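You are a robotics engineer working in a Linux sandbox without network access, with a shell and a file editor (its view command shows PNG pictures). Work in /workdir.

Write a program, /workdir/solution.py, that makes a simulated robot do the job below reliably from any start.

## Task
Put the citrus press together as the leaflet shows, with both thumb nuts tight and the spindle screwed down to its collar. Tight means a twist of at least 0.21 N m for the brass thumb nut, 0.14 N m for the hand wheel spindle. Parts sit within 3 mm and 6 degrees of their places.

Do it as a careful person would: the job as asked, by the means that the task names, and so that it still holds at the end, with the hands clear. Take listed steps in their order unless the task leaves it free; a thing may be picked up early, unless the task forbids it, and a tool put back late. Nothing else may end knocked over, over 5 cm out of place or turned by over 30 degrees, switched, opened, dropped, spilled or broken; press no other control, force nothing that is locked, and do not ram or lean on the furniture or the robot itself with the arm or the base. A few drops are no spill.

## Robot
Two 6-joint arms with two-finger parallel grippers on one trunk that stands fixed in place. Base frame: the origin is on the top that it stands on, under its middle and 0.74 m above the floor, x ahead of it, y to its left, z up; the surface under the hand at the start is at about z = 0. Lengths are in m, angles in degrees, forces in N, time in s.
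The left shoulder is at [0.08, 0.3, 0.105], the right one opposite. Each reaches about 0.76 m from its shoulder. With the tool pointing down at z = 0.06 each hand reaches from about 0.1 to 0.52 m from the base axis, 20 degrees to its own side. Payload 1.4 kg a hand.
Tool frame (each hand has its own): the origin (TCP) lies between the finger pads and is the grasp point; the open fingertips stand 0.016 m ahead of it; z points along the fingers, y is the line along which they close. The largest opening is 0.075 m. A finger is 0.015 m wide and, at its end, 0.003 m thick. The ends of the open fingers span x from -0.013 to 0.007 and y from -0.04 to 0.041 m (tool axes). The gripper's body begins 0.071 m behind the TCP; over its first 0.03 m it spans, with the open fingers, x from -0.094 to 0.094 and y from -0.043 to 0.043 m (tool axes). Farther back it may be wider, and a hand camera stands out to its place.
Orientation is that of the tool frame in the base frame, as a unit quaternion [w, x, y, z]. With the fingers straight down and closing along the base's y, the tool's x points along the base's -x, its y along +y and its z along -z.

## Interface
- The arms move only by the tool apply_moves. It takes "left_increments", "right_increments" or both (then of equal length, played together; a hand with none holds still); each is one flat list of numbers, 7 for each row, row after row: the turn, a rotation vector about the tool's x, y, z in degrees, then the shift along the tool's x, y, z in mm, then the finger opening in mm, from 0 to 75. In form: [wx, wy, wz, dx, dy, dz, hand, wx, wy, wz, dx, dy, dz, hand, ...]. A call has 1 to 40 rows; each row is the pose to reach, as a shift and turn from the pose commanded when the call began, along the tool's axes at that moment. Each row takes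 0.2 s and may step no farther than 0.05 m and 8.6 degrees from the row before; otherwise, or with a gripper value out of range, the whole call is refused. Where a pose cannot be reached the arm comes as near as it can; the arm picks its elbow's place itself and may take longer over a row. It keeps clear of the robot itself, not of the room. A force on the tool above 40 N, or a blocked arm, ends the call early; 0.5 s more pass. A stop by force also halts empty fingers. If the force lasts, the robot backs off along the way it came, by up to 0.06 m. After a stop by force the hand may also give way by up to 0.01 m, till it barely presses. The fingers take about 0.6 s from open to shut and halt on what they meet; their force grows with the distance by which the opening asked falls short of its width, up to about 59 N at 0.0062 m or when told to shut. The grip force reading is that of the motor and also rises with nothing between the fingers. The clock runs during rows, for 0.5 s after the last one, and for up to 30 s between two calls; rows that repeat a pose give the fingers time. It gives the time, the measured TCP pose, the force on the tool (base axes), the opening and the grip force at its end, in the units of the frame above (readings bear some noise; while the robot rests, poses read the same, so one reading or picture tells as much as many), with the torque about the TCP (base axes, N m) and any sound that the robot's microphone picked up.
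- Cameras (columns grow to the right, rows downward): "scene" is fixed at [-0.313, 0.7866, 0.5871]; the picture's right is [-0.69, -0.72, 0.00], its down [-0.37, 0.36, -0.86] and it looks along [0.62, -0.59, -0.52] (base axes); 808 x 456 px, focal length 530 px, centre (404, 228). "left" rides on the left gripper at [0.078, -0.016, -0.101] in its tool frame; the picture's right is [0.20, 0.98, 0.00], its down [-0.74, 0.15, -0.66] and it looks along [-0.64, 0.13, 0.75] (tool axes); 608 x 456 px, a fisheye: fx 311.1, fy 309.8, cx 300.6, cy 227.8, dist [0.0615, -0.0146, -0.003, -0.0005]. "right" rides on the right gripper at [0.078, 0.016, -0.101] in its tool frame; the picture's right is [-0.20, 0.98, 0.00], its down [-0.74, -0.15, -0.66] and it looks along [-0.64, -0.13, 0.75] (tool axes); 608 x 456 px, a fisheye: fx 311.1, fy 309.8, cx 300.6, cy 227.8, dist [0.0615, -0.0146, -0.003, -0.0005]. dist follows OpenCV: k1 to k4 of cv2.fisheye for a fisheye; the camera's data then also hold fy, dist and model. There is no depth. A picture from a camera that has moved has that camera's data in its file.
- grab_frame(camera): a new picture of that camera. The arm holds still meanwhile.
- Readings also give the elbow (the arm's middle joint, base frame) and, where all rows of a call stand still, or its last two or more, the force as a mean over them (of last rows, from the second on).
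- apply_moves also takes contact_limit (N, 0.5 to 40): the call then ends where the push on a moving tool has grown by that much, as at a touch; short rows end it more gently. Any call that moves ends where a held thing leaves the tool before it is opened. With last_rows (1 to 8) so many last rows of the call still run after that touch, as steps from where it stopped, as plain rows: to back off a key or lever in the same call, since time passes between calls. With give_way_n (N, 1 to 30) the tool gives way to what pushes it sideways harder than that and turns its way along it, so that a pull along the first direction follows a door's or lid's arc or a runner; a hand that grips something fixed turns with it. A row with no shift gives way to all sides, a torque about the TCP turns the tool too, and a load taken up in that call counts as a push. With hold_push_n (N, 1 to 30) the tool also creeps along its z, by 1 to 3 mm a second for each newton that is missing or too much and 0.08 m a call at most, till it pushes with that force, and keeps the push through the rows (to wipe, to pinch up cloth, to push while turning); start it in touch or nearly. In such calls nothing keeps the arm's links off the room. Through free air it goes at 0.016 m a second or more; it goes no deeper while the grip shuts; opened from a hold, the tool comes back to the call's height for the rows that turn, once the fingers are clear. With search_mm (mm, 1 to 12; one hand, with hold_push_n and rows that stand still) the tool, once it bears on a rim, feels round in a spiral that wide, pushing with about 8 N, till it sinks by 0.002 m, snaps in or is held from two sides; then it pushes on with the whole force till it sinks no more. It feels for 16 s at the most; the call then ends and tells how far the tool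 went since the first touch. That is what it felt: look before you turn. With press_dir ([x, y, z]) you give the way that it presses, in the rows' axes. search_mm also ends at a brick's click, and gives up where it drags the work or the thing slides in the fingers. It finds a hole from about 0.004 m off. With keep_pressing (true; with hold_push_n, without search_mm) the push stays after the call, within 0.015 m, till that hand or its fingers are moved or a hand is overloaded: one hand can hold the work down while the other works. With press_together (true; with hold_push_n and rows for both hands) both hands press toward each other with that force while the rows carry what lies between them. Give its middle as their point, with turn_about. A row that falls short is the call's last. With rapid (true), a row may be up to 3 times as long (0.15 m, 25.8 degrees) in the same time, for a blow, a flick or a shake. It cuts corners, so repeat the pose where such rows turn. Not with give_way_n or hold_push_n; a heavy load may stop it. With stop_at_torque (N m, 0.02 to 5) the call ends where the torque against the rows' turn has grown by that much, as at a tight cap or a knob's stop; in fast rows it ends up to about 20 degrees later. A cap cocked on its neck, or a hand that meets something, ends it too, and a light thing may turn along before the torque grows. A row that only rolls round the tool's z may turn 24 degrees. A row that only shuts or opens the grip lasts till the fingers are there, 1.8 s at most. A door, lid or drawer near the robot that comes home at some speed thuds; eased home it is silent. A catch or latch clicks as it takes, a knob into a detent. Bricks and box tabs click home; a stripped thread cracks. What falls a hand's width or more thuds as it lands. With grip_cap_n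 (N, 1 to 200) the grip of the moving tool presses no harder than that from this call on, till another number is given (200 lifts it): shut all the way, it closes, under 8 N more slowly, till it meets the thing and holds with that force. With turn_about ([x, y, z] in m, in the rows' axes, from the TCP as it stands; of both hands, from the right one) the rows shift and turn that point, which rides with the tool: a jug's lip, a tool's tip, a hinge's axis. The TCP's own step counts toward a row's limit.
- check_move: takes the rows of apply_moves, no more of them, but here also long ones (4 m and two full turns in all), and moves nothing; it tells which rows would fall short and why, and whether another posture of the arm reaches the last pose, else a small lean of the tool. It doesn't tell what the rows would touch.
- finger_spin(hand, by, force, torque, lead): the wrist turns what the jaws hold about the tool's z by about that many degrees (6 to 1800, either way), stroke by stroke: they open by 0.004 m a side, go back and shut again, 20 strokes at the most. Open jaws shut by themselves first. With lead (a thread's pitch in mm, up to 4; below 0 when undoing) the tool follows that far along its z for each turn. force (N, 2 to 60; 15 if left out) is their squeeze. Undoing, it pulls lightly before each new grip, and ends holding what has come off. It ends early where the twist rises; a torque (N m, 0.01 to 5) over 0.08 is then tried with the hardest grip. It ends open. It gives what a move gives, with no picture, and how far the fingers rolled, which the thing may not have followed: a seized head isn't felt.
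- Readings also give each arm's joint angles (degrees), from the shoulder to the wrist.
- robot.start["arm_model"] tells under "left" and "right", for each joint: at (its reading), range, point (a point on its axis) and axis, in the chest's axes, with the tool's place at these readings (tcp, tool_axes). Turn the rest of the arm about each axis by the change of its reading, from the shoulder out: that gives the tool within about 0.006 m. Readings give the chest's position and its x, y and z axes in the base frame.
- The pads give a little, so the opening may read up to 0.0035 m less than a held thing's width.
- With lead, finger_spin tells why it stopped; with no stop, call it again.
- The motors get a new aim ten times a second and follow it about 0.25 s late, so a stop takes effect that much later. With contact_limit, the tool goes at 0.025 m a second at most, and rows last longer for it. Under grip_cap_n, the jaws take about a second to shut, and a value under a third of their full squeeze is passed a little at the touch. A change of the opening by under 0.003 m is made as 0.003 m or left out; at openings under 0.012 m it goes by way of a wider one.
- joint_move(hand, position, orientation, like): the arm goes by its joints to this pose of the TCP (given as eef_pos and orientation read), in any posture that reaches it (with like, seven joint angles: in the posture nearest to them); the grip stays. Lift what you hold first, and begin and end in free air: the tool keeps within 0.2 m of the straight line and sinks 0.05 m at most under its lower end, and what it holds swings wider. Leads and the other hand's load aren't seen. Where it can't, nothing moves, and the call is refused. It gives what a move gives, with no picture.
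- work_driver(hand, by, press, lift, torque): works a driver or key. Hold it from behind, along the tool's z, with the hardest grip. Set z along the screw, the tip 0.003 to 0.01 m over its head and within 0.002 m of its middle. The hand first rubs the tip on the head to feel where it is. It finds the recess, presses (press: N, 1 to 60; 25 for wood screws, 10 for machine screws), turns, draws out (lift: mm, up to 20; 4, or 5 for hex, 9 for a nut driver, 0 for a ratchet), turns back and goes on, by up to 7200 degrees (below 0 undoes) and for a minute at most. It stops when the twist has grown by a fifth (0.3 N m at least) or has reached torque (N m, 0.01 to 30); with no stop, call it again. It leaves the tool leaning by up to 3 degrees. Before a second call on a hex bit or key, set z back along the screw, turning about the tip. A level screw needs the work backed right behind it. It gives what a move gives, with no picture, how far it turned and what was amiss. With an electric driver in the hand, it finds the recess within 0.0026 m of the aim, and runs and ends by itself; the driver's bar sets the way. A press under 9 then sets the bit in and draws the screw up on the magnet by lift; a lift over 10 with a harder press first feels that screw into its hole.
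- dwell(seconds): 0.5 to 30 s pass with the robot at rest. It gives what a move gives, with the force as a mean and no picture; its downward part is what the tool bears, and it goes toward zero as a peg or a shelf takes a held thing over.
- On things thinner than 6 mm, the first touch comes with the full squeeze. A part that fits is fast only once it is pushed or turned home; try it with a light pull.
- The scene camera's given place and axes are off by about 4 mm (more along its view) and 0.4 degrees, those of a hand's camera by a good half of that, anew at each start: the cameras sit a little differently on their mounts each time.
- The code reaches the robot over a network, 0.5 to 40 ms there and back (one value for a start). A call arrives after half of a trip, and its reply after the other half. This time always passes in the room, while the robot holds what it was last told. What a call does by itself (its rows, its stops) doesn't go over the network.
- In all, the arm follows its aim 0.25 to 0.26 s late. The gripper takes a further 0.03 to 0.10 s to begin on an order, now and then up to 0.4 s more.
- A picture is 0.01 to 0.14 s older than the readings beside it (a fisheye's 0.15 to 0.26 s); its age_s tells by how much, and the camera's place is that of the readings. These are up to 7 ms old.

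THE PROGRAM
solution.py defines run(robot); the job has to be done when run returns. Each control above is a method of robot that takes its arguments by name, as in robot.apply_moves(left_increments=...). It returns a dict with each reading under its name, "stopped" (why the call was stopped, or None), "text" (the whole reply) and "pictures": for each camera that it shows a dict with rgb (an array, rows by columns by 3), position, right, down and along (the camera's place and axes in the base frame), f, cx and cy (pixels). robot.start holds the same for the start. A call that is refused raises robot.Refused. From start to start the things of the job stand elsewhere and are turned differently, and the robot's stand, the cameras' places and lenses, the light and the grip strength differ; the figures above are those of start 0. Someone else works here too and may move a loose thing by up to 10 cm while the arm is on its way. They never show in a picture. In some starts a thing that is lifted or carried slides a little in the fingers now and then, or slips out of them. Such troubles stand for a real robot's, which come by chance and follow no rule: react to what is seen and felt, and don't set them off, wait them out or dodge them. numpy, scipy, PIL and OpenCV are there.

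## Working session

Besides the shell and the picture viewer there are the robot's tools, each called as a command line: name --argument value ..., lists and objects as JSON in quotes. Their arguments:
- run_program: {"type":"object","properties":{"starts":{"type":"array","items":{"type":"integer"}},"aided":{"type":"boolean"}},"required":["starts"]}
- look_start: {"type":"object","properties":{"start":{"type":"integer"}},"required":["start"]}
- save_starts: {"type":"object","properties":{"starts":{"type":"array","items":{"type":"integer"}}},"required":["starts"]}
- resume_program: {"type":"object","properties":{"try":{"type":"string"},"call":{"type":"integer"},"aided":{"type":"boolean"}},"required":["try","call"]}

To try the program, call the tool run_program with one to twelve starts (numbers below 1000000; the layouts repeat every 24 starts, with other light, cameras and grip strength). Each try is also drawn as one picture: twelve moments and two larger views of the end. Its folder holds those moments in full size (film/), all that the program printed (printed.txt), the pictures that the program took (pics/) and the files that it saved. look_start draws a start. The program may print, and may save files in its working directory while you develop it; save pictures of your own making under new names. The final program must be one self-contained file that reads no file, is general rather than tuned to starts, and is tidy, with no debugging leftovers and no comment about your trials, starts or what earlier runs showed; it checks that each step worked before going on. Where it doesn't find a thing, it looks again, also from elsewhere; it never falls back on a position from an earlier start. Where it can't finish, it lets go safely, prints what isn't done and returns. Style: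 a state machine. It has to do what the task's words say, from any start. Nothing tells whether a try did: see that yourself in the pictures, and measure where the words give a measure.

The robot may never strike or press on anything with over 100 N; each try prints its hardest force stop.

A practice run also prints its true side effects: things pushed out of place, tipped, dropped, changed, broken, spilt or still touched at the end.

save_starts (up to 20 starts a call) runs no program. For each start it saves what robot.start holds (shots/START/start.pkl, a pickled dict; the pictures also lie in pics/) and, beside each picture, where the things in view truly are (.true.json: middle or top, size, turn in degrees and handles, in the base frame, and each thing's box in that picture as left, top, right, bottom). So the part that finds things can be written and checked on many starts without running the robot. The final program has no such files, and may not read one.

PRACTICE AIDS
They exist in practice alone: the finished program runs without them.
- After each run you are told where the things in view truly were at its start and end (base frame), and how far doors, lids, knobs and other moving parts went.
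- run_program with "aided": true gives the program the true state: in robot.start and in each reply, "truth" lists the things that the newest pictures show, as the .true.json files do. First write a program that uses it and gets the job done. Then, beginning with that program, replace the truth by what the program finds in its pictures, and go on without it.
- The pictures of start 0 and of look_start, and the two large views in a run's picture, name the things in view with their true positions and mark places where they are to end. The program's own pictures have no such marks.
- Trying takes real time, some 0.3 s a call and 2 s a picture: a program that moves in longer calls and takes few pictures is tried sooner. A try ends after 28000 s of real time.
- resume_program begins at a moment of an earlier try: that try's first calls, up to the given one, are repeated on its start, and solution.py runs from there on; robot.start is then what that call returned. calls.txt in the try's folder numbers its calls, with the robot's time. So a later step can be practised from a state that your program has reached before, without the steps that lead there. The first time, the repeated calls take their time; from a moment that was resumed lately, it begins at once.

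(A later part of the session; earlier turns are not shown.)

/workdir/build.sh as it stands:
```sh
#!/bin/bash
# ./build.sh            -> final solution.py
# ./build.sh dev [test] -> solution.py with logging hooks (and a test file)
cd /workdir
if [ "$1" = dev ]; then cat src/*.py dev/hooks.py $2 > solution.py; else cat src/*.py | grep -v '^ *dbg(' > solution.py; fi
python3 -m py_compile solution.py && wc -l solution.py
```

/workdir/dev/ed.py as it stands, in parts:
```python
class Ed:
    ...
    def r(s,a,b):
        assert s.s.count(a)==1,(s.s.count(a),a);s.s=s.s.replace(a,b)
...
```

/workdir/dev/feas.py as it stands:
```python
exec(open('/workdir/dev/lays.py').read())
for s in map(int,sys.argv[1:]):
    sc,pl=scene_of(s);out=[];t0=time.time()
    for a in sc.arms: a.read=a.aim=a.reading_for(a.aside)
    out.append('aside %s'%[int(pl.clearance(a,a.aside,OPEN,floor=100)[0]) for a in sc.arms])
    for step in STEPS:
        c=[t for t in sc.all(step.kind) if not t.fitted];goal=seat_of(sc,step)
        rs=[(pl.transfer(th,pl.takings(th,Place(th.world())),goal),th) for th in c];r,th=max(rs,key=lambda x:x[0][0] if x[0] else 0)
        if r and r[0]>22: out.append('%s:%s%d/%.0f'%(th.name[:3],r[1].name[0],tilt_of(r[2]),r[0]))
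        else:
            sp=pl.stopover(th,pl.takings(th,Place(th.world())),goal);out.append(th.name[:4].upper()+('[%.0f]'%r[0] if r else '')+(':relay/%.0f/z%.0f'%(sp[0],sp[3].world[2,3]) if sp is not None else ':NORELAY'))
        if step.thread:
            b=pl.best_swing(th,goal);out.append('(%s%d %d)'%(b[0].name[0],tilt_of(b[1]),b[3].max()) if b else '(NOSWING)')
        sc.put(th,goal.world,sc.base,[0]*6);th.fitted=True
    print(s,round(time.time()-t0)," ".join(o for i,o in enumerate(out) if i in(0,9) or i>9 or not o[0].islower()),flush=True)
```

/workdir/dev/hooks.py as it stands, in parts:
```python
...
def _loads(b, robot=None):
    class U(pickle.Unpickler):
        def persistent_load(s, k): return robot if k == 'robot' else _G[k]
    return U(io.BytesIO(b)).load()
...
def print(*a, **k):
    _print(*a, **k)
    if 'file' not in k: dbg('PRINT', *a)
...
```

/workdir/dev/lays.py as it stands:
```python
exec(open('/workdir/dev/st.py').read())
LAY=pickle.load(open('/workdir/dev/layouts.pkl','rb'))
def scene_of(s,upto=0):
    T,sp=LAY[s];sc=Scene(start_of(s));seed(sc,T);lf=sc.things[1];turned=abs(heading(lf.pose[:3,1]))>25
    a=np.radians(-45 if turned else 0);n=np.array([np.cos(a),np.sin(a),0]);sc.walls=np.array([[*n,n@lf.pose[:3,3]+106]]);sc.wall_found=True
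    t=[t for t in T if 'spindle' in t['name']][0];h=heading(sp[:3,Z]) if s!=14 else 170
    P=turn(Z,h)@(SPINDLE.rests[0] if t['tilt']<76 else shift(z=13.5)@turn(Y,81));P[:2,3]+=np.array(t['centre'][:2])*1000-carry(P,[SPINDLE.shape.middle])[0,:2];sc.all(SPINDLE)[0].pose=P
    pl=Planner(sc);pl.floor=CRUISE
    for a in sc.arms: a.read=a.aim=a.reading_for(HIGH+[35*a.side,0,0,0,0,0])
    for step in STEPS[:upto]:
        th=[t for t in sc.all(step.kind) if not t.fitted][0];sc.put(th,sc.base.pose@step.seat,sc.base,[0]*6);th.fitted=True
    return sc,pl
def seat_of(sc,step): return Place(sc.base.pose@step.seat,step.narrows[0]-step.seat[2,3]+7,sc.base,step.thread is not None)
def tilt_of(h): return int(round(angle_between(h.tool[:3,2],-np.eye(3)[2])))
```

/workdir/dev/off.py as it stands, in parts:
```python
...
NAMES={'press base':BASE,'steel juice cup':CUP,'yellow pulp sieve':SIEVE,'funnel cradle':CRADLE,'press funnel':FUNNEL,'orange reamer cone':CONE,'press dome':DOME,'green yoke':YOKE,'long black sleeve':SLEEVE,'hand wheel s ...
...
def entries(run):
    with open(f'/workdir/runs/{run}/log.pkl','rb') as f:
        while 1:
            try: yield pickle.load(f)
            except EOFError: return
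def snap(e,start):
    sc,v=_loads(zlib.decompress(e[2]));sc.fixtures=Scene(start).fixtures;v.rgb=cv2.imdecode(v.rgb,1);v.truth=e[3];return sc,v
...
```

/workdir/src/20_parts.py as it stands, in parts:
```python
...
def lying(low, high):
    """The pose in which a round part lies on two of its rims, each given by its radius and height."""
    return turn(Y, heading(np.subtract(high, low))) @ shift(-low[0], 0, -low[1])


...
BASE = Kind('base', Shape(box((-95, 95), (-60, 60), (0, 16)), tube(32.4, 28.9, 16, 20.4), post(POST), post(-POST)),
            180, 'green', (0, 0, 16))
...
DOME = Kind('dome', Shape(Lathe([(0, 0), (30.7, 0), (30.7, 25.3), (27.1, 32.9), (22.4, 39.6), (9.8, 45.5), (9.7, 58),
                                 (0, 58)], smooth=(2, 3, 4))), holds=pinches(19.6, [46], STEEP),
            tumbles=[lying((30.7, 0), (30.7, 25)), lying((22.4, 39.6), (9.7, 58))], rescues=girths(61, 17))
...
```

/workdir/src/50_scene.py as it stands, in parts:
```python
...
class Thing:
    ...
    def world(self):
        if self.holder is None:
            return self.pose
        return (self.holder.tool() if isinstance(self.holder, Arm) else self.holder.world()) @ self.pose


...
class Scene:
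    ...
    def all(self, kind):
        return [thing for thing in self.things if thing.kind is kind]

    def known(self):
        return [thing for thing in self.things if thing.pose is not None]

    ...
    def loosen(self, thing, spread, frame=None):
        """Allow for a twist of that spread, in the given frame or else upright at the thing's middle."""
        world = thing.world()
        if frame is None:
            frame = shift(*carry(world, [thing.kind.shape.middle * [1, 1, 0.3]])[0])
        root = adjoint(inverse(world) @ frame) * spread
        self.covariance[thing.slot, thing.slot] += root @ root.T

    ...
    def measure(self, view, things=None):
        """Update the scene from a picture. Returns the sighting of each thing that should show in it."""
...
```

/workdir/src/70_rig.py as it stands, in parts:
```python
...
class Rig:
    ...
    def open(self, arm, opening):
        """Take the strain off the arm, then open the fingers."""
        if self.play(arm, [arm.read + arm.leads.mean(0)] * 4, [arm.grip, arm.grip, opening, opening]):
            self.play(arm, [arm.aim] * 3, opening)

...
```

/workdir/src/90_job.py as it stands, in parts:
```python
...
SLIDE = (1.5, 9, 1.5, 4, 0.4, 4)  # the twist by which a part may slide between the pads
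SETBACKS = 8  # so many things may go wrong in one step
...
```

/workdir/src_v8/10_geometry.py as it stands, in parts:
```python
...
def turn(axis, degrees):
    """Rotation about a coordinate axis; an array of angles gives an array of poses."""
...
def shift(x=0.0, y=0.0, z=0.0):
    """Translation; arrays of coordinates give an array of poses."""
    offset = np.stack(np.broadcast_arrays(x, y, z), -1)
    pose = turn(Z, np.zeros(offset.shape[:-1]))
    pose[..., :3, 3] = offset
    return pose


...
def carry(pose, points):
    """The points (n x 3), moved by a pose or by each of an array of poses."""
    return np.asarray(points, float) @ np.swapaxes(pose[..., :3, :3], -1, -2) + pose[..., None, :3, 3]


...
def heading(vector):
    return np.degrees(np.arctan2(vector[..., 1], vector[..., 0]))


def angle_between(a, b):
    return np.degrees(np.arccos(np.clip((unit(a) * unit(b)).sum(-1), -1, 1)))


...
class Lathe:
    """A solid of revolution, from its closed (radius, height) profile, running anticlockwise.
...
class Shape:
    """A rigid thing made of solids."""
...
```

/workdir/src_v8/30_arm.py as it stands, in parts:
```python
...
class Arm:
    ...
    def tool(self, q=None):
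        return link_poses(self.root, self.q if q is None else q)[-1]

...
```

```bash
cd /workdir && (timeout 550 python3 dev/feas.py $(seq 0 23) > /tmp/feas.txt 2>&1 &) ; cat > /tmp/dome.py <<'E'
exec(open('/workdir/dev/off.py').read())
kind=DOME;D=[]
for run in sys.argv[1:]:
    state=None;n=0
    for e in entries(run):
        if e[0]=='start': st=e[1]
        if e[0]=='state':
            state=e[2];job=_loads(zlib.decompress(e[3]));on=job.errand and job.errand.thing.kind is kind and not job.errand.spot
        if e[0]=='view':
            for t in e[3] or []:
                if t['name']=='press base': base=np.array(t['centre'])*1000
            if on and state in('lower',) and n<1:
                tt=[t for t in e[3] if NAMES.get(t['name']) is kind]
                if tt: D.append((run,e,st,base,tt[0],job.errand.arm.side));n+=1
def prof(r,k,a=25.3,b=(27.1,32.9),c=(22.4,39.6),d=45.5): return Shape(Lathe([(0, 0), (r, 0), (r, a), b, c, (k, d), (k, 58),(0, 58)], smooth=(2, 3, 4)))
for name,sh in [('now',DOME.shape),('30.5',prof(30.5,9.75,b=(26.9,32.8),c=(22.25,39.4))),('30.3',prof(30.3,9.7,b=(26.75,32.7),c=(22.1,39.3))),('30.1',prof(30.1,9.6,b=(26.6,32.6),c=(22,39.2)))]:
    DOME.shape=sh;R=[]
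    for run,e,st,base,t,side in D:
        sc,v=snap(e,st);th=sc.all(kind)[0];T=sc.arms[side<0].tool();h=turn(Z,heading(T[:3,Z]))[:3,:3]
        for _ in range(3):
            sc.loosen(th,np.array(SLIDE)*.4,T@shift(z=9));s=sc.measure(v,[th])[th]
        sc.measure(v,[x for x in sc.known() if x is not th])
        est=carry(th.world(),[(0,0,29)])[0]-carry(sc.base.world(),[BASE.shape.middle])[0]
        R.append([*((np.array(t['centre'])*1000-base-est)@h),s.agreement,angle_between(th.world()[:3,Z],np.eye(3)[Z]),t['tilt']])
    print(name,np.mean(R,0),np.std(R,0),len(R),flush=True)
E
timeout 500 python3 /tmp/dome.py $(ls runs | grep -E '^01[78]_')
```

```text
now [-0.52  0.08 -0.31  0.54  0.98  1.52] [0.87 0.55 0.48 0.06 0.95 0.85] 21
30.5 [ 0.17  0.1  -0.71  0.53  1.05  1.52] [0.93 0.54 0.6  0.07 0.91 0.85] 21
30.3 [ 0.94  0.09 -1.12  0.53  1.03  1.52] [1.14 0.51 0.69 0.05 0.88 0.85] 21
30.1 [ 1.02  0.11 -1.29  0.51  1.27  1.52] [2.38 0.55 1.04 0.07 0.77 0.85] 21
```

```bash
cd /workdir && python3 - <<'E'
exec(open('dev/ed.py').read())
with Ed('src/20_parts.py') as e:
    e.r("(0, 0), (30.7, 0), (30.7, 25.3), (27.1, 32.9), (22.4, 39.6), (9.8, 45.5), (9.7, 58),","(0, 0), (30.45, 0), (30.45, 25.3), (26.9, 32.8), (22.2, 39.4), (9.7, 45.4), (9.7, 58),")
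    e.r("lying((30.7, 0), (30.7, 25)), lying((22.4, 39.6), (9.7, 58))","lying((30.45, 0), (30.45, 25)), lying((22.2, 39.4), (9.7, 58))")
with Ed('src/90_job.py') as e:
    e.r("""        return self.deliver if errand.attempts < 3 and self.setbacks < SETBACKS and not errand.spot else self.set_aside
""","""        again = errand.attempts < (2 if self.failed == 'deliver' else 3) and self.setbacks < SETBACKS
        return self.deliver if again and not errand.spot else self.set_aside
""")
E
sleep 200; cat /tmp/feas.txt
```

```text
0 4 aside [30, 30] CRAD:relay/39/z0 yok:l38/38 nut:r44/36 (r60 120) nut:l44/36 (l48 112) SPIN:relay/26/z4 (l60 112)
1 3 aside [30, 30] DOME:relay/35/z0 yok:l38/38 nut:l44/31 (l44 75) nut:l48/33 (l48 112) spi:l76/35 (l68 112)
2 2 aside [30, 30] yok:l38/37 nut:l44/36 (r52 112) nut:l44/35 (l44 97) spi:l76/33 (l68 112)
3 2 aside [30, 30] yok:l38/38 nut:r44/36 (l60 120) nut:r38/36 (r48 112) spi:r76/29 (l68 112)
4 3 aside [30, 22] yok:l44/25 nut:l44/36 (l52 112) NUT:relay/33/z0 (l44 82) SPIN:relay/25/z4 (l60 112)
5 11 aside [30, 20] yok:l48/30 NUT:relay/28/z50 (r68 90) nut:l44/35 (l68 127) spi:r76/35 (l76 112)
6 2 aside [30, 30] yok:l48/29 nut:l44/35 (l48 105) nut:l44/35 (l48 105) spi:r84/35 (r84 112)
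7 3 aside [30, 30] yok:l32/36 nut:l44/35 (r60 120) nut:l44/35 (l48 105) SPIN:relay/28/z4 (r76 120)
8 3 aside [30, 30] DOME:relay/35/z0 yok:l38/37 nut:l44/36 (l44 105) nut:l44/36 (l68 120) spi:r84/24 (l68 112)
9 4 aside [30, 19] yok:l44/34 nut:l38/36 (r60 120) NUT:relay/35/z0 (l60 112) SPIN:relay/28/z4 (r76 120)
10 2 aside [30, 30] yok:r32/37 nut:r44/36 (l68 127) nut:r44/35 (r48 105) spi:r68/35 (l76 112)
11 2 aside [30, 30] yok:l38/37 nut:l44/35 (r68 120) nut:l44/24 (r68 82) SPIN:NORELAY (r76 112)
12 2 aside [30, 30] yok:l32/37 nut:l44/35 (l44 97) nut:l38/34 (l48 97) spi:l84/31 (l60 105)
13 2 aside [30, 30] yok:l38/38 nut:l38/36 (r60 120) nut:l44/34 (l52 97) spi:r84/34 (r68 112)
14 3 aside [30, 30] yok:l38/29 nut:l44/36 (l44 105) nut:l44/35 (l52 105) SPIN:relay/27/z4 (l68 97)
15 2 aside [30, 30] yok:l44/36 nut:l44/35 (l68 127) nut:l44/35 (r68 120) spi:r76/23 (l68 120)
16 2 aside [30, 30] yok:l38/37 nut:l44/31 (l44 75) nut:r44/36 (l60 120) spi:r84/35 (l76 120)
17 3 aside [30, 19] YOKE:relay/24/z0 nut:l44/35 (l68 127) nut:l48/30 (l68 82) SPIN[22]:relay/26/z4 (l68 112)
18 2 aside [30, 30] yok:l38/38 nut:r48/32 (r68 120) nut:l44/34 (l38 90) SPIN[21]:relay/35/z4 (r76 120)
19 2 aside [30, 30] yok:r44/36 nut:r44/36 (r48 112) nut:r44/28 (l68 90) spi:r60/35 (l76 120)
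20 2 aside [30, 30] yok:l44/32 nut:l44/35 (l48 105) nut:l44/35 (l60 105) spi:l76/33 (l60 90)
21 1 aside [30, 30] yok:l38/38 nut:l44/35 (l48 105) nut:r38/36 (r68 127) spi:l44/33 (r76 120)
22 2 aside [30, 30] yok:l38/38 nut:r48/31 (r68 120) NUT[21]:relay/36/z0 (l38 97) spi:r76/35 (r76 112)
23 2 aside [30, 30] yok:l38/38 nut:l44/36 (l44 105) nut:l38/31 (r68 112) spi:l60/35 (r84 112)
## ctx5: dev/fake2.py S = blind smoke test of whole job; dev/x2.py tighten experiment; batch 015 launched 16:57
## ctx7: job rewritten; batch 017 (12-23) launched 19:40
```

```bash
cd /workdir && ./build.sh dev && mkdir -p /tmp/w && cd /tmp/w && cp /workdir/solution.py . && timeout 500 python3 /workdir/dev/fake2.py 12 13 2>&1 | tail; rm -f /tmp/w/log.pkl; cd /workdir; rm -rf src_v9; cp -r src src_v9
```

```text
2564 solution.py
The press is put together.
time 1555 cpu 17 left []
The press is put together.
time 1542 cpu 30 left []
```

run_program --starts '[59,36,37,38,39,40,42,43,44,45,46,47]' --aided true

```text
start 59: the program ran to its end; ended at 1807 s after 689 calls; force stops 0; side effects: none; picture: runs/019_start59/film.png
truly, at the start (base frame, m): press base middle [0.239, 0.181, 0.121], turned -49.0 degrees; steel juice cup middle [0.185, 0.435, 0.025], turned -155.0 degrees; yellow pulp sieve middle [0.3, 0.462, 0.013], turned -8.0 degrees; funnel cradle middle [0.14, 0.603, 0.006], turned 6.0 degrees; press funnel middle [0.499, 0.289, 0.022], turned 23.0 degrees; orange reamer cone middle [0.239, 0.006, 0.021], turned -90.0 degrees; press dome middle [0.112, -0.145, 0.029], turned 52.0 degrees; green yoke middle [0.368, 0.674, 0.007], turned 108.0 degrees; long black sleeve middle [0.558, 0.132, 0.055], turned -116.0 degrees; long black sleeve middle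 [0.535, 0.085, 0.055], turned -116.0 degrees; hand wheel spindle middle [0.569, 0.037, 0.016], turned 82.0 degrees; brass thumb nut middle [0.375, -0.022, 0.008], turned 106.0 degrees; brass thumb nut middle [0.447, -0.059, 0.008], turned 166.0 degrees; beech peg board middle [0.531, 0.076, 0.025], turned -116.0 degrees; leaflet middle [0.591, 0.576, 0.133], turned -91.0 degrees
truly, at the end (base frame, m): press base middle [0.239, 0.181, 0.121], turned -49.0 degrees; steel juice cup middle [0.24, 0.181, 0.043], turned 141.0 degrees; yellow pulp sieve middle [0.24, 0.181, 0.067], turned -102.0 degrees; funnel cradle middle [0.238, 0.181, 0.118], turned -49.0 degrees; press funnel middle [0.238, 0.181, 0.118], turned 45.0 degrees; orange reamer cone middle [0.238, 0.18, 0.147], turned -94.0 degrees; press dome middle [0.238, 0.179, 0.159], turned 142.0 degrees; green yoke middle [0.238, 0.182, 0.221], turned -49.0 degrees; long black sleeve middle [0.286, 0.126, 0.169], turned -145.0 degrees; long black sleeve middle [0.192, 0.235, 0.169], turned -33.0 degrees; hand wheel spindle middle [0.574, 0.033, 0.016], turned 26.0 degrees; brass thumb nut middle [0.192, 0.236, 0.236], turned 61.0 degrees
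reach: there is no room for the hand at the dome
screw: the fingers do not come to rest round the nut
Looking again for the spindle.
reach: the right arm cannot reach there
Looking again for the spindle.
reach: the fingers do not get round the spindle
Looking again for the spindle.
reach: the right arm cannot reach there
Looking again for the spindle.
Looking again for the spindle.
Not done: spindle
time 1807 cpu 119 left ['spindle']

start 36: the program ran to its end; ended at 1717 s after 596 calls; force stops 0; side effects: none; picture: runs/019_start36/film.png
truly, at the start (base frame, m): press base middle [0.367, 0.198, 0.121], turned -5.0 degrees; steel juice cup middle [0.15, 0.412, 0.025], turned -147.0 degrees; yellow pulp sieve middle [0.133, 0.509, 0.013], turned -104.0 degrees; funnel cradle middle [0.33, 0.564, 0.006], turned -74.0 degrees; press funnel middle [0.167, -0.02, 0.022], turned 143.0 degrees; orange reamer cone middle [0.327, -0.003, 0.021], turned -88.0 degrees; press dome middle [0.432, -0.151, 0.029], turned 42.0 degrees; green yoke middle [0.449, 0.498, 0.007], turned -87.0 degrees; long black sleeve middle [0.425, 0.089, 0.055], turned -89.0 degrees; long black sleeve middle [0.427, 0.037, 0.055], turned -89.0 degrees; hand wheel spindle middle [0.218, -0.139, 0.016], turned 87.0 degrees; brass thumb nut middle [0.322, 0.425, 0.008], turned -66.0 degrees; brass thumb nut middle [0.251, 0.342, 0.008], turned -119.0 degrees; beech peg board middle [0.427, 0.027, 0.025], turned -89.0 degrees; leaflet middle [0.589, 0.556, 0.133], turned -89.0 degrees
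truly, at the end (base frame, m): press base middle [0.367, 0.198, 0.121], turned -5.0 degrees; steel juice cup middle [0.368, 0.197, 0.043], turned -17.0 degrees; yellow pulp sieve middle [0.367, 0.197, 0.067], turned 48.0 degrees; funnel cradle middle [0.366, 0.198, 0.118], turned 175.0 degrees; press funnel middle [0.367, 0.198, 0.118], turned 155.0 degrees; orange reamer cone middle [0.366, 0.199, 0.147], turned -56.0 degrees; press dome middle [0.367, 0.198, 0.159], turned 37.0 degrees; green yoke middle [0.368, 0.198, 0.221], turned 175.0 degrees; long black sleeve middle [0.438, 0.191, 0.169], turned -118.0 degrees; long black sleeve middle [0.295, 0.204, 0.169], turned -140.0 degrees; hand wheel spindle middle [0.368, 0.198, 0.229], turned -159.0 degrees; brass thumb nut middle [0.438, 0.191, 0.236], turned -97.0 degrees; brass thumb nut middle [0.295, 0.204, 0.236], turned 153.0 degrees
The press is put together.
time 1717 cpu 82 left []

start 37: the program ran to its end; ended at 1617 s after 574 calls; force stops 0; side effects: none; picture: runs/019_start37/film.png
truly, at the start (base frame, m): press base middle [0.27, 0.122, 0.121], turned -91.0 degrees; steel juice cup middle [0.264, 0.296, 0.025], turned 30.0 degrees; yellow pulp sieve middle [0.168, 0.388, 0.013], turned 4.0 degrees; funnel cradle middle [0.277, 0.499, 0.006], turned -94.0 degrees; press funnel middle [0.248, -0.096, 0.022], turned -163.0 degrees; orange reamer cone middle [0.034, -0.117, 0.021], turned -149.0 degrees; press dome middle [0.345, -0.259, 0.029], turned -106.0 degrees; green yoke middle [0.375, 0.452, 0.007], turned 90.0 degrees; long black sleeve middle [0.425, -0.01, 0.055], turned -67.0 degrees; long black sleeve middle [0.445, -0.058, 0.055], turned -67.0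 degrees; hand wheel spindle middle [0.13, 0.047, 0.016], turned 127.0 degrees; brass thumb nut middle [0.396, 0.094, 0.008], turned -158.0 degrees; brass thumb nut middle [0.248, -0.303, 0.008], turned -48.0 degrees; leaflet middle [0.546, 0.431, 0.133], turned -90.0 degrees; beech peg board middle [0.449, -0.067, 0.025], turned -67.0 degrees
truly, at the end (base frame, m): press base middle [0.27, 0.121, 0.121], turned -91.0 degrees; steel juice cup middle [0.269, 0.122, 0.043], turned -99.0 degrees; yellow pulp sieve middle [0.27, 0.121, 0.067], turned 33.0 degrees; funnel cradle middle [0.27, 0.121, 0.118], turned 89.0 degrees; press funnel middle [0.269, 0.121, 0.118], turned 169.0 degrees; press dome middle [0.269, 0.12, 0.159], turned -117.0 degrees; green yoke middle [0.269, 0.121, 0.221], turned 88.0 degrees; long black sleeve middle [0.271, 0.194, 0.169], turned -24.0 degrees; long black sleeve middle [0.267, 0.05, 0.169], turned -68.0 degrees; hand wheel spindle middle [0.269, 0.121, 0.229], turned -81.0 degrees; brass thumb nut middle [0.272, 0.193, 0.236], turned -92.0 degrees; brass thumb nut middle [0.268, 0.049, 0.236], turned -16.0 degrees
The press is put together.
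time 1617 cpu 89 left []

start 38: the program ran to its end; ended at 1768 s after 618 calls; force stops 0; side effects: none; picture: runs/019_start38/film.png
truly, at the start (base frame, m): press base middle [0.321, 0.262, 0.121], turned -89.0 degrees; steel juice cup middle [0.145, 0.377, 0.025], turned -153.0 degrees; yellow pulp sieve middle [0.479, 0.269, 0.013], turned 26.0 degrees; funnel cradle middle [0.104, 0.529, 0.006], turned -54.0 degrees; orange reamer cone middle [0.061, 0.126, 0.021], turned 119.0 degrees; press dome middle [0.305, 0.093, 0.029], turned 115.0 degrees; green yoke middle [0.364, 0.592, 0.007], turned 97.0 degrees; long black sleeve middle [0.442, 0.087, 0.055], turned -107.0 degrees; long black sleeve middle [0.427, 0.037, 0.055], turned -107.0 degrees; hand wheel spindle middle [0.494, -0.049, 0.016], turned 29.0 degrees; brass thumb nut middle [0.292, 0.449, 0.008], turned -54.0 degrees; brass thumb nut middle [0.225, -0.134, 0.008], turned 42.0 degrees; beech peg board middle [0.424, 0.027, 0.025], turned -107.0 degrees; leaflet middle [0.541, 0.598, 0.133], turned -100.0 degrees
truly, at the end (base frame, m): press base middle [0.32, 0.262, 0.121], turned -89.0 degrees; steel juice cup middle [0.32, 0.261, 0.043], turned -144.0 degrees; yellow pulp sieve middle [0.321, 0.262, 0.067], turned 94.0 degrees; funnel cradle middle [0.32, 0.262, 0.118], turned 91.0 degrees; press funnel middle [0.32, 0.262, 0.118], turned -11.0 degrees; orange reamer cone middle [0.319, 0.262, 0.147], turned 165.0 degrees; press dome middle [0.319, 0.26, 0.159], turned 177.0 degrees; green yoke middle [0.32, 0.261, 0.221], turned 92.0 degrees; long black sleeve middle [0.319, 0.333, 0.169], turned -13.0 degrees; long black sleeve middle [0.321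, 0.19, 0.169], turned -41.0 degrees; hand wheel spindle middle [0.32, 0.261, 0.229], turned 154.0 degrees; brass thumb nut middle [0.322, 0.19, 0.236], turned -45.0 degrees; brass thumb nut middle [0.319, 0.334, 0.236], turned 180.0 degrees
Looking again for the spindle.
Looking again for the spindle.
The press is put together.
time 1768 cpu 104 left []

start 39: the program ran to its end; ended at 1678 s after 641 calls; force stops 0; side effects: none; picture: runs/019_start39/film.png
truly, at the start (base frame, m): press base middle [0.41, 0.134, 0.121], turned 79.0 degrees; steel juice cup middle [0.327, 0.319, 0.025], turned 12.0 degrees; yellow pulp sieve middle [0.276, 0.219, 0.013], turned 87.0 degrees; funnel cradle middle [0.182, 0.446, 0.006], turned -110.0 degrees; press funnel middle [0.175, 0.146, 0.022], turned 11.0 degrees; orange reamer cone middle [0.182, 0.048, 0.021], turned -172.0 degrees; press dome middle [0.132, -0.183, 0.029], turned 134.0 degrees; green yoke middle [0.411, 0.504, 0.007], turned 101.0 degrees; long black sleeve middle [0.376, -0.065, 0.055], turned -64.0 degrees; long black sleeve middle [0.399, -0.112, 0.055], turned -64.0 degrees; hand wheel spindle middle [0.451, -0.217, 0.016], turned -86.0 degrees; brass thumb nut middle [0.258, 0.119, 0.008], turned -72.0 degrees; brass thumb nut middle [0.257, -0.219, 0.008], turned -174.0 degrees; beech peg board middle [0.404, -0.121, 0.025], turned -64.0 degrees; leaflet middle [0.589, 0.47, 0.133], turned -90.0 degrees
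truly, at the end (base frame, m): press base middle [0.41, 0.134, 0.121], turned 79.0 degrees; steel juice cup middle [0.41, 0.133, 0.043], turned 44.0 degrees; yellow pulp sieve middle [0.411, 0.134, 0.067], turned 106.0 degrees; funnel cradle middle [0.41, 0.135, 0.118], turned 79.0 degrees; press funnel middle [0.41, 0.133, 0.118], turned -31.0 degrees; press dome middle [0.41, 0.134, 0.159], turned -125.0 degrees; green yoke middle [0.41, 0.133, 0.221], turned 78.0 degrees; long black sleeve middle [0.424, 0.204, 0.169], turned -1.0 degrees; long black sleeve middle [0.395, 0.063, 0.169], turned -49.0 degrees; hand wheel spindle middle [0.41, 0.133, 0.229], turned -4.0 degrees; brass thumb nut middle [0.424, 0.204, 0.236], turned 30.0 degrees; brass thumb nut middle [0.396, 0.063, 0.236], turned -172.0 degrees
The press is put together.
time 1678 cpu 88 left []

start 40: the program ran to its end; ended at 1701 s after 631 calls; force stops 0; side effects: none; picture: runs/019_start40/film.png
truly, at the start (base frame, m): press base middle [0.372, 0.021, 0.121], turned 6.0 degrees; steel juice cup middle [0.292, 0.231, 0.025], turned -84.0 degrees; yellow pulp sieve middle [0.181, 0.264, 0.013], turned -138.0 degrees; funnel cradle middle [0.315, 0.376, 0.006], turned -114.0 degrees; press funnel middle [0.144, 0.009, 0.022], turned 76.0 degrees; orange reamer cone middle [0.44, -0.404, 0.021], turned -118.0 degrees; press dome middle [0.174, -0.244, 0.029], turned -95.0 degrees; green yoke middle [0.433, 0.281, 0.007], turned 85.0 degrees; long black sleeve middle [0.347, -0.162, 0.055], turned -90.0 degrees; long black sleeve middle [0.348, -0.214, 0.055], turned -90.0 degrees; hand wheel spindle middle [0.398, -0.168, 0.021], turned 170.0 degrees;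 brass thumb nut middle [0.23, -0.037, 0.008], turned -20.0 degrees; brass thumb nut middle [0.505, -0.079, 0.008], turned -178.0 degrees; beech peg board middle [0.348, -0.224, 0.025], turned -90.0 degrees; leaflet middle [0.577, 0.365, 0.133], turned -90.0 degrees
truly, at the end (base frame, m): press base middle [0.372, 0.021, 0.121], turned 6.0 degrees; funnel cradle middle [0.372, 0.021, 0.118], turned -175.0 degrees; press dome middle [0.372, 0.021, 0.159], turned -51.0 degrees; green yoke middle [0.371, 0.021, 0.221], turned 6.0 degrees; long black sleeve middle [0.3, 0.014, 0.169], turned -20.0 degrees; long black sleeve middle [0.443, 0.028, 0.169], turned -93.0 degrees; hand wheel spindle middle [0.371, 0.021, 0.229], turned -108.0 degrees; brass thumb nut middle [0.443, 0.028, 0.236], turned -54.0 degrees; brass thumb nut middle [0.3, 0.014, 0.236], turned 163.0 degrees
reach: the right arm cannot reach there
The press is put together.
time 1701 cpu 87 left []

start 42: the program ran to its end; ended at 650 s after 284 calls; force stops 0; side effects: none; picture: runs/019_start42/film.png
truly, at the start (base frame, m): press base middle [0.225, 0.169, 0.121], turned -178.0 degrees; steel juice cup middle [0.51, 0.209, 0.025], turned 90.0 degrees; yellow pulp sieve middle [0.407, 0.272, 0.013], turned -19.0 degrees; funnel cradle middle [0.231, 0.45, 0.006], turned -65.0 degrees; press funnel middle [0.175, -0.004, 0.022], turned -88.0 degrees; orange reamer cone middle [0.213, -0.162, 0.021], turned -98.0 degrees; press dome middle [0.329, -0.151, 0.029], turned -175.0 degrees; green yoke middle [0.408, 0.485, 0.007], turned -93.0 degrees; long black sleeve middle [0.464, 0.001, 0.055], turned -103.0 degrees; long black sleeve middle [0.452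, -0.05, 0.055], turned -103.0 degrees; hand wheel spindle middle [0.496, -0.107, 0.021], turned 180.0 degrees; brass thumb nut middle [0.288, -0.239, 0.008], turned 176.0 degrees; brass thumb nut middle [0.339, 0.012, 0.008], turned -20.0 degrees; beech peg board middle [0.449, -0.06, 0.025], turned -103.0 degrees; leaflet middle [0.58, 0.479, 0.133], turned -94.0 degrees
truly, at the end (base frame, m): press base middle [0.225, 0.168, 0.121], turned -177.0 degrees; steel juice cup middle [0.225, 0.168, 0.043], turned 123.0 degrees; yellow pulp sieve middle [0.224, 0.168, 0.067], turned -93.0 degrees; funnel cradle middle [0.225, 0.168, 0.118], turned -177.0 degrees; press funnel middle [0.272, 0.024, 0.024], turned 126.0 degrees; press dome middle [0.329, -0.151, 0.029], turned -175.0 degrees; green yoke middle [0.408, 0.485, 0.007], turned -93.0 degrees; long black sleeve middle [0.464, 0.001, 0.055], turned -103.0 degrees; long black sleeve middle [0.452, -0.05, 0.055], turned -103.0 degrees; hand wheel spindle middle [0.496, -0.107, 0.021], turned 180.0 degrees; brass thumb nut middle [0.288, -0.239, 0.008], turned 176.0 degrees; brass thumb nut middle [0.34, 0.011, 0.008], turned -21.0 degrees
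check: the cone does not sit as it should
Looking again for the cone.
Looking again for the cone.
Looking again for the cone.
Looking again for the cone.
Looking again for the cone.
search: the right arm was stopped (right hand out of reach, approached as far as the arm can: row 8 (row 8: the arm would meet the robot's body; short by 0.007 m and 8.0 degrees))
check: the cone does not sit as it should
Not done: cone, dome, sleeve, sleeve, yoke, nut, nut, spindle
time 650 cpu 91 left ['cone', 'dome']

start 43: the program ran to its end; ended at 1743 s after 661 calls; force stops 0; side effects: none; picture: runs/019_start43/film.png
truly, at the start (base frame, m): press base middle [0.392, -0.045, 0.121], turned -164.0 degrees; steel juice cup middle [0.205, 0.195, 0.025], turned 32.0 degrees; yellow pulp sieve middle [0.206, 0.091, 0.013], turned -112.0 degrees; funnel cradle middle [0.32, 0.284, 0.006], turned -93.0 degrees; press funnel middle [0.168, -0.057, 0.022], turned -2.0 degrees; orange reamer cone middle [0.14, -0.166, 0.021], turned 8.0 degrees; press dome middle [0.318, -0.209, 0.029], turned -71.0 degrees; green yoke middle [0.401, 0.204, 0.007], turned -91.0 degrees; long black sleeve middle [0.408, -0.235, 0.055], turned -93.0 degrees; long black sleeve middle [0.405, -0.287, 0.055], turned -93.0 degrees; hand wheel spindle middle [0.212, -0.309, 0.016], turned 174.0 degrees; brass thumb nut middle [0.228, -0.142, 0.008], turned 8.0 degrees; brass thumb nut middle [0.506, -0.165, 0.008], turned -38.0 degrees; beech peg board middle [0.405, -0.297, 0.025], turned -93.0 degrees; leaflet middle [0.553, 0.286, 0.133], turned -85.0 degrees; gold top knob middle [0.42, 0.645, 0.022], turned 90.0 degrees
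truly, at the end (base frame, m): press base middle [0.392, -0.046, 0.121], turned -164.0 degrees; steel juice cup middle [0.392, -0.046, 0.043], turned 2.0 degrees; yellow pulp sieve middle [0.39, -0.046, 0.067], turned -111.0 degrees; funnel cradle middle [0.392, -0.046, 0.118], turned -164.0 degrees; press funnel middle [0.391, -0.046, 0.118], turned 28.0 degrees; press dome middle [0.393, -0.045, 0.159], turned -40.0 degrees; green yoke middle [0.392, -0.045, 0.221], turned -164.0 degrees; long black sleeve middle [0.462, -0.026, 0.169], turned -7.0 degrees; long black sleeve middle [0.322, -0.065, 0.169], turned 8.0 degrees; hand wheel spindle middle [0.392, -0.045, 0.229], turned -117.0 degrees; brass thumb nut middle [0.462, -0.026, 0.236], turned 47.0 degrees; brass thumb nut middle [0.323, -0.065, 0.236], turned 9.0 degrees
The press is put together.
time 1744 cpu 88 left []

start 44: the program ran to its end; ended at 1851 s after 659 calls; force stops 0; side effects: none; picture: runs/019_start44/film.png
truly, at the start (base frame, m): press base middle [0.315, 0.271, 0.121], turned -90.0 degrees; steel juice cup middle [0.293, 0.553, 0.025], turned 171.0 degrees; yellow pulp sieve middle [0.16, 0.27, 0.013], turned 11.0 degrees; funnel cradle middle [0.074, 0.508, 0.006], turned -13.0 degrees; press funnel middle [0.14, 0.124, 0.022], turned -175.0 degrees; orange reamer cone middle [0.36, -0.176, 0.021], turned 28.0 degrees; press dome middle [0.354, -0.081, 0.029], turned -87.0 degrees; green yoke middle [0.44, 0.458, 0.007], turned 85.0 degrees; long black sleeve middle [0.497, 0.166, 0.055], turned -109.0 degrees; long black sleeve middle [0.48, 0.117, 0.055], turned -109.0 degrees; hand wheel spindle middle [0.335, 0.063, 0.016], turned -81.0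 degrees; brass thumb nut middle [0.234, 0.02, 0.008], turned 0.0 degrees; brass thumb nut middle [0.439, 0.286, 0.008], turned -71.0 degrees; beech peg board middle [0.476, 0.107, 0.025], turned -109.0 degrees; leaflet middle [0.596, 0.565, 0.133], turned -89.0 degrees
truly, at the end (base frame, m): press base middle [0.315, 0.271, 0.121], turned -90.0 degrees; steel juice cup middle [0.316, 0.271, 0.043], turned 125.0 degrees; yellow pulp sieve middle [0.316, 0.271, 0.067], turned -11.0 degrees; funnel cradle middle [0.315, 0.272, 0.118], turned -90.0 degrees; press funnel middle [0.315, 0.272, 0.118], turned -29.0 degrees; orange reamer cone middle [0.314, 0.272, 0.147], turned 96.0 degrees; press dome middle [0.314, 0.271, 0.159], turned -19.0 degrees; green yoke middle [0.314, 0.271, 0.221], turned 90.0 degrees; long black sleeve middle [0.314, 0.343, 0.169], turned -22.0 degrees; long black sleeve middle [0.314, 0.199, 0.169], turned -53.0 degrees; hand wheel spindle middle [0.314, 0.271, 0.229], turned 42.0 degrees; brass thumb nut middle [0.315, 0.343, 0.236], turned 31.0 degrees; brass thumb nut middle [0.315, 0.199, 0.236], turned -5.0 degrees
Looking again for the cone.
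deliver: the left hand finds no way there for the yoke
deliver: the left hand finds no way there for the yoke
deliver: the left arm was stopped (stopped in row 5 (left hand): the held thing left the tool; the commanded pose is now the measured one)
Looking again for the spindle.
The press is put together.
time 1851 cpu 101 left []

start 45: the program ran to its end; ended at 1632 s after 617 calls; force stops 0; side effects: none; picture: runs/019_start45/film.png
truly, at the start (base frame, m): press base middle [0.283, 0.064, 0.121], turned 93.0 degrees; steel juice cup middle [0.405, 0.038, 0.025], turned -66.0 degrees; yellow pulp sieve middle [0.14, 0.173, 0.013], turned -10.0 degrees; funnel cradle middle [0.224, 0.384, 0.006], turned 41.0 degrees; press funnel middle [0.374, -0.303, 0.022], turned -141.0 degrees; orange reamer cone middle [0.255, -0.335, 0.021], turned -138.0 degrees; press dome middle [0.253, -0.456, 0.029], turned -113.0 degrees; green yoke middle [0.404, 0.239, 0.007], turned 80.0 degrees; long black sleeve middle [0.551, -0.134, 0.055], turned -111.0 degrees; long black sleeve middle [0.532, -0.183, 0.055], turned -111.0 degrees; hand wheel spindle middle [0.344, -0.199, 0.016], turned -14.0 degrees; brass thumb nut middle [0.43, -0.425, 0.008], turned -167.0 degrees; brass thumb nut middle [0.259, -0.088, 0.008], turned -15.0 degrees; beech peg board middle [0.529, -0.192, 0.025], turned -111.0 degrees; leaflet middle [0.585, 0.329, 0.133], turned -91.0 degrees; gold top knob middle [0.42, 0.645, 0.022], turned 90.0 degrees
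truly, at the end (base frame, m): press base middle [0.282, 0.064, 0.121], turned 93.0 degrees; steel juice cup middle [0.283, 0.064, 0.043], turned -48.0 degrees; yellow pulp sieve middle [0.281, 0.064, 0.067], turned 0.0 degrees; funnel cradle middle [0.282, 0.064, 0.118], turned -87.0 degrees; press funnel middle [0.282, 0.063, 0.118], turned -97.0 degrees; orange reamer cone middle [0.283, 0.064, 0.147], turned -173.0 degrees; press dome middle [0.282, 0.063, 0.159], turned 54.0 degrees; green yoke middle [0.282, 0.064, 0.221], turned 93.0 degrees; long black sleeve middle [0.279, 0.136, 0.169], turned -21.0 degrees; long black sleeve middle [0.285, -0.008, 0.169], turned -117.0 degrees; hand wheel spindle middle [0.282, 0.064, 0.229], turned 159.0 degrees; brass thumb nut middle [0.279, 0.136, 0.236], turned -48.0 degrees; blue tasting glass middle [0.23, 0.675, 0.033], turned 90.0 degrees
line_up: the left arm was stopped (left hand out of reach, approached as far as the arm can: row 1 (row 1: joint 4 at its end (1 is at the shoulder); short by 0.004 m and 1.0 degrees))
The press is put together.
time 1632 cpu 89 left []

start 46: the program ran to its end; ended at 1810 s after 681 calls; force stops 0; side effects: none; picture: runs/019_start46/film.png
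truly, at the start (base frame, m): press base middle [0.237, 0.174, 0.121], turned -180.0 degrees; steel juice cup middle [0.494, 0.089, 0.025], turned -140.0 degrees; yellow pulp sieve middle [0.179, 0.435, 0.013], turned 149.0 degrees; funnel cradle middle [0.329, 0.367, 0.006], turned -81.0 degrees; press funnel middle [0.27, -0.05, 0.022], turned 104.0 degrees; orange reamer cone middle [0.093, -0.071, 0.021], turned 8.0 degrees; press dome middle [0.343, -0.257, 0.029], turned -179.0 degrees; green yoke middle [0.421, 0.455, 0.007], turned -94.0 degrees; long black sleeve middle [0.363, 0.033, 0.055], turned -77.0 degrees; long black sleeve middle [0.375, -0.018, 0.055], turned -77.0 degrees; hand wheel spindle middle [0.241, -0.269, 0.016], turned -58.0 degrees; brass thumb nut middle [0.252, 0.063, 0.008], turned 33.0 degrees; brass thumb nut middle [0.425, -0.217, 0.008], turned -103.0 degrees; leaflet middle [0.572, 0.505, 0.133], turned -89.0 degrees; beech peg board middle [0.377, -0.028, 0.025], turned -77.0 degrees
truly, at the end (base frame, m): press base middle [0.237, 0.174, 0.121], turned -180.0 degrees; steel juice cup middle [0.238, 0.173, 0.043], turned -140.0 degrees; yellow pulp sieve middle [0.237, 0.173, 0.067], turned 10.0 degrees; funnel cradle middle [0.236, 0.174, 0.118], turned -180.0 degrees; press funnel middle [0.236, 0.174, 0.118], turned 149.0 degrees; orange reamer cone middle [0.237, 0.173, 0.147], turned -52.0 degrees; press dome middle [0.236, 0.173, 0.159], turned -89.0 degrees; green yoke middle [0.237, 0.174, 0.221], turned -180.0 degrees; long black sleeve middle [0.309, 0.174, 0.169], turned -8.0 degrees; long black sleeve middle [0.165, 0.173, 0.169], turned 18.0 degrees; hand wheel spindle middle [0.237, 0.174, 0.229], turned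 -58.0 degrees; brass thumb nut middle [0.309, 0.174, 0.236], turned -9.0 degrees; brass thumb nut middle [0.165, 0.173, 0.236], turned -128.0 degrees
line_up: the right arm cannot reach there
lower: the nut does not go down
screw: the fingers do not come to rest round the spindle
The press is put together.
time 1810 cpu 86 left []

start 47: the program ran to its end; ended at 1675 s after 620 calls; force stops 0; side effects: none; picture: runs/019_start47/film.png
truly, at the start (base frame, m): press base middle [0.317, 0.191, 0.121], turned 11.0 degrees; steel juice cup middle [0.077, 0.477, 0.025], turned 32.0 degrees; yellow pulp sieve middle [0.185, 0.369, 0.013], turned 57.0 degrees; funnel cradle middle [0.317, 0.452, 0.006], turned -84.0 degrees; press funnel middle [0.178, 0.039, 0.022], turned 36.0 degrees; orange reamer cone middle [0.16, -0.171, 0.021], turned -4.0 degrees; press dome middle [0.414, -0.158, 0.029], turned -37.0 degrees; green yoke middle [0.405, 0.464, 0.007], turned -91.0 degrees; long black sleeve middle [0.394, 0.067, 0.055], turned -112.0 degrees; long black sleeve middle [0.374, 0.019, 0.055], turned -112.0 degrees; hand wheel spindle middle [0.129, -0.073, 0.016], turned -83.0 degrees; brass thumb nut middle [0.327, -0.153, 0.008], turned -59.0 degrees; brass thumb nut middle [0.51, -0.038, 0.008], turned 84.0 degrees; leaflet middle [0.586, 0.499, 0.133], turned -89.0 degrees; beech peg board middle [0.37, 0.01, 0.025], turned -112.0 degrees
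truly, at the end (base frame, m): press base middle [0.317, 0.191, 0.121], turned 11.0 degrees; steel juice cup middle [0.317, 0.191, 0.043], turned -39.0 degrees; yellow pulp sieve middle [0.317, 0.192, 0.067], turned -165.0 degrees; funnel cradle middle [0.317, 0.191, 0.118], turned -169.0 degrees; press funnel middle [0.317, 0.192, 0.118], turned 95.0 degrees; orange reamer cone middle [0.317, 0.192, 0.147], turned 142.0 degrees; press dome middle [0.318, 0.192, 0.159], turned -3.0 degrees; green yoke middle [0.317, 0.191, 0.221], turned -169.0 degrees; long black sleeve middle [0.246, 0.178, 0.169], turned -162.0 degrees; long black sleeve middle [0.388, 0.206, 0.169], turned -158.0 degrees; hand wheel spindle middle [0.317, 0.191, 0.229], turned -139.0 degrees; brass thumb nut middle [0.388, 0.206, 0.236], turned -46.0 degrees; brass thumb nut middle [0.247, 0.177, 0.236], turned 81.0 degrees
The press is put together.
time 1675 cpu 79 left []
```

```bash
cd /workdir; grep -v '    see' runs/019_start42/dbg.txt | sed -n 1,200p | cut -c1-200 | awk 'NR>28' | head -90
```

```text
[95 226s] line_up cpu 33
[96 226s]   in hand True [-0.1  0.1 -0.  -0.1  0.1 -0.4]
[96 226s]   miss 0.79 sd [0.2  0.33 0.36]
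[96 226s] lower cpu 34
[97 228s]   sink 9.0 radius 0 -> 9.19 [ 0.87 -0.62]
[98 230s]   sink 4 radius 0 -> 4.92 [ 0.07 -0.67]
[99 230s]   in hand True [-0.1  0.2 -0.   0.   0.1 -0.6]
[104 236s]   hover [-0.53  0.64  1.7 ]
[104 236s] release cpu 34
[106 240s] check cpu 34
[107 240s]   sits rise 0.5 aside 1.3 tilt 0.4 [([223, 169, 67], -93.0, 0)]
[107 240s]   sits rise 0.5 aside 1.3 tilt 0.4 [([223, 169, 67], -93.0, 0)]
[107 240s] choose cpu 34
[107 240s] reach cradle left tilt 32 w 8  cpu 34
[113 255s] grasp cpu 36
[114 256s]   gripped cradle 7.0 of 8
[115 259s] deliver cpu 36
[116 259s]   in hand True [-1.6 -1.3 -4.5 -0.6  0.1 -0.4]
[118 267s] line_up cpu 37
[120 273s]   in hand True [-2.1 -1.1 -4.1 -0.8 -0.  -0.6]
[121 273s]   miss 3.97 sd [0.19 0.18 0.19]
[126 279s]   in hand True [-2.3 -1.  -4.  -0.7 -0.  -0.9]
[127 279s]   miss 0.72 sd [0.18 0.16 0.16]
[132 286s] lower cpu 39
[133 288s]   sink 124.0 radius 0 -> 124.7 [-0.87  0.75]
[134 290s]   sink 109.0 radius 0 -> 110.95 [-0.11  0.94]
[135 294s]   sink 0 radius 0 -> 1.36 [-0.02  1.49]
[135 294s] release cpu 39
[137 298s] check cpu 39
[139 298s]   sits rise 0.1 aside 0.8 tilt 0.5 [([225, 168, 118], -178.0, 0)]
[139 298s]   sits rise 0.1 aside 0.8 tilt 0.5 [([225, 168, 118], -178.0, 0)]
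[139 298s] choose cpu 40
[139 298s] reach funnel left tilt 30 w 3.5  cpu 40
[148 320s] grasp cpu 41
[149 321s]   gripped funnel 2.4 of 3.5
[150 324s] deliver cpu 41
[151 324s]   in hand True [-0.5  0.2 -0.6 -0.5  0.2  0.6]
[153 330s] line_up cpu 42
[154 330s]   in hand True [-0.5  0.1 -0.6 -0.5  0.2  0.6]
[154 330s]   miss 1.08 sd [0.3  0.28 0.23]
[154 330s] lower cpu 42
[155 333s]   sink 23.0 radius 0 -> 24.13 [-0.59  0.68]
[156 336s]   sink 4 radius 0 -> 3.73 [-0.16  0.71]
[157 336s]   in hand True [-0.5  0.1 -0.6 -0.5  0.2  0.6]
[160 340s]   hover [ 0.35 -0.54  1.71]
[160 340s] release cpu 43
[162 342s] check cpu 43
[163 342s]   sits rise 0.5 aside 0.5 tilt 0.2 [([225, 168, 118], -178.0, 0), ([225, 168, 118], -70.0, 0)]
[163 342s]   sits rise 0.5 aside 0.5 tilt 0.2 [([225, 168, 118], -178.0, 0), ([225, 168, 118], -70.0, 0)]
[163 342s] choose cpu 43
[163 342s] reach cone left tilt 30 w 45  cpu 43
[170 356s] grasp cpu 44
[171 357s]   gripped cone 45.4 of 45
[172 361s] deliver cpu 44
[173 361s]   in hand True [ 0.3 -0.2 -0.1  0.   0.2 -0.6]
[175 368s] line_up cpu 45
[177 375s]   in hand True [ 0.1  0.8 -0.1 -0.   0.  -0.3]
[178 375s]   miss 2.43 sd [0.22 0.22 0.16]
[180 378s]   in hand True [ 0.   1.  -0.   0.1 -0.  -0.3]
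[181 378s]   miss 0.58 sd [0.22 0.21 0.15]
[181 378s] lower cpu 48
[182 381s]   sink 8.0 radius 0 -> 7.99 [-0.47 -0.34]
[183 383s]   sink 4 radius 0 -> 3.79 [0.33 0.12]
[184 383s]   in hand True [-1.9 -5.   0.8  1.7 -0.8 -1.3]
[189 390s]   hover [-2.42 -1.49  3.27]
[189 390s] release cpu 48
[191 394s] check cpu 49
[193 394s]   sits rise 0.8 aside 4.2 tilt 0.2 [([222, 165, 148], -46.0, 0)]
[197 399s]   sits rise 1.0 aside 4.4 tilt 0.3 [([222, 165, 148], -46.0, 0)]
[197 399s] PRINT check: the cone does not sit as it should
[197 399s] recover cpu 51
[199 408s] choose cpu 51
[199 408s] reach cone left tilt 30 w 45  cpu 51
[202 412s] PRINT Looking again for the cone.
[202 412s] search cpu 52
[229 486s] choose cpu 61
[229 486s] PRINT Looking again for the cone.
[229 486s] search cpu 61
[235 500s] choose cpu 64
[235 500s] reach cone right tilt 88 w 75.0  cpu 67
[241 515s] push_aside cpu 67
[243 522s] PRINT Looking again for the cone.
[243 522s] search cpu 67
[249 535s] choose cpu 70
[249 535s] PRINT Looking again for the cone.
[249 535s] search cpu 73
[255 554s] choose cpu 76
[255 554s] reach cone right tilt 110 w 75.0  cpu 83
[260 572s] push_aside cpu 84
[262 580s] PRINT Looking again for the cone.
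```

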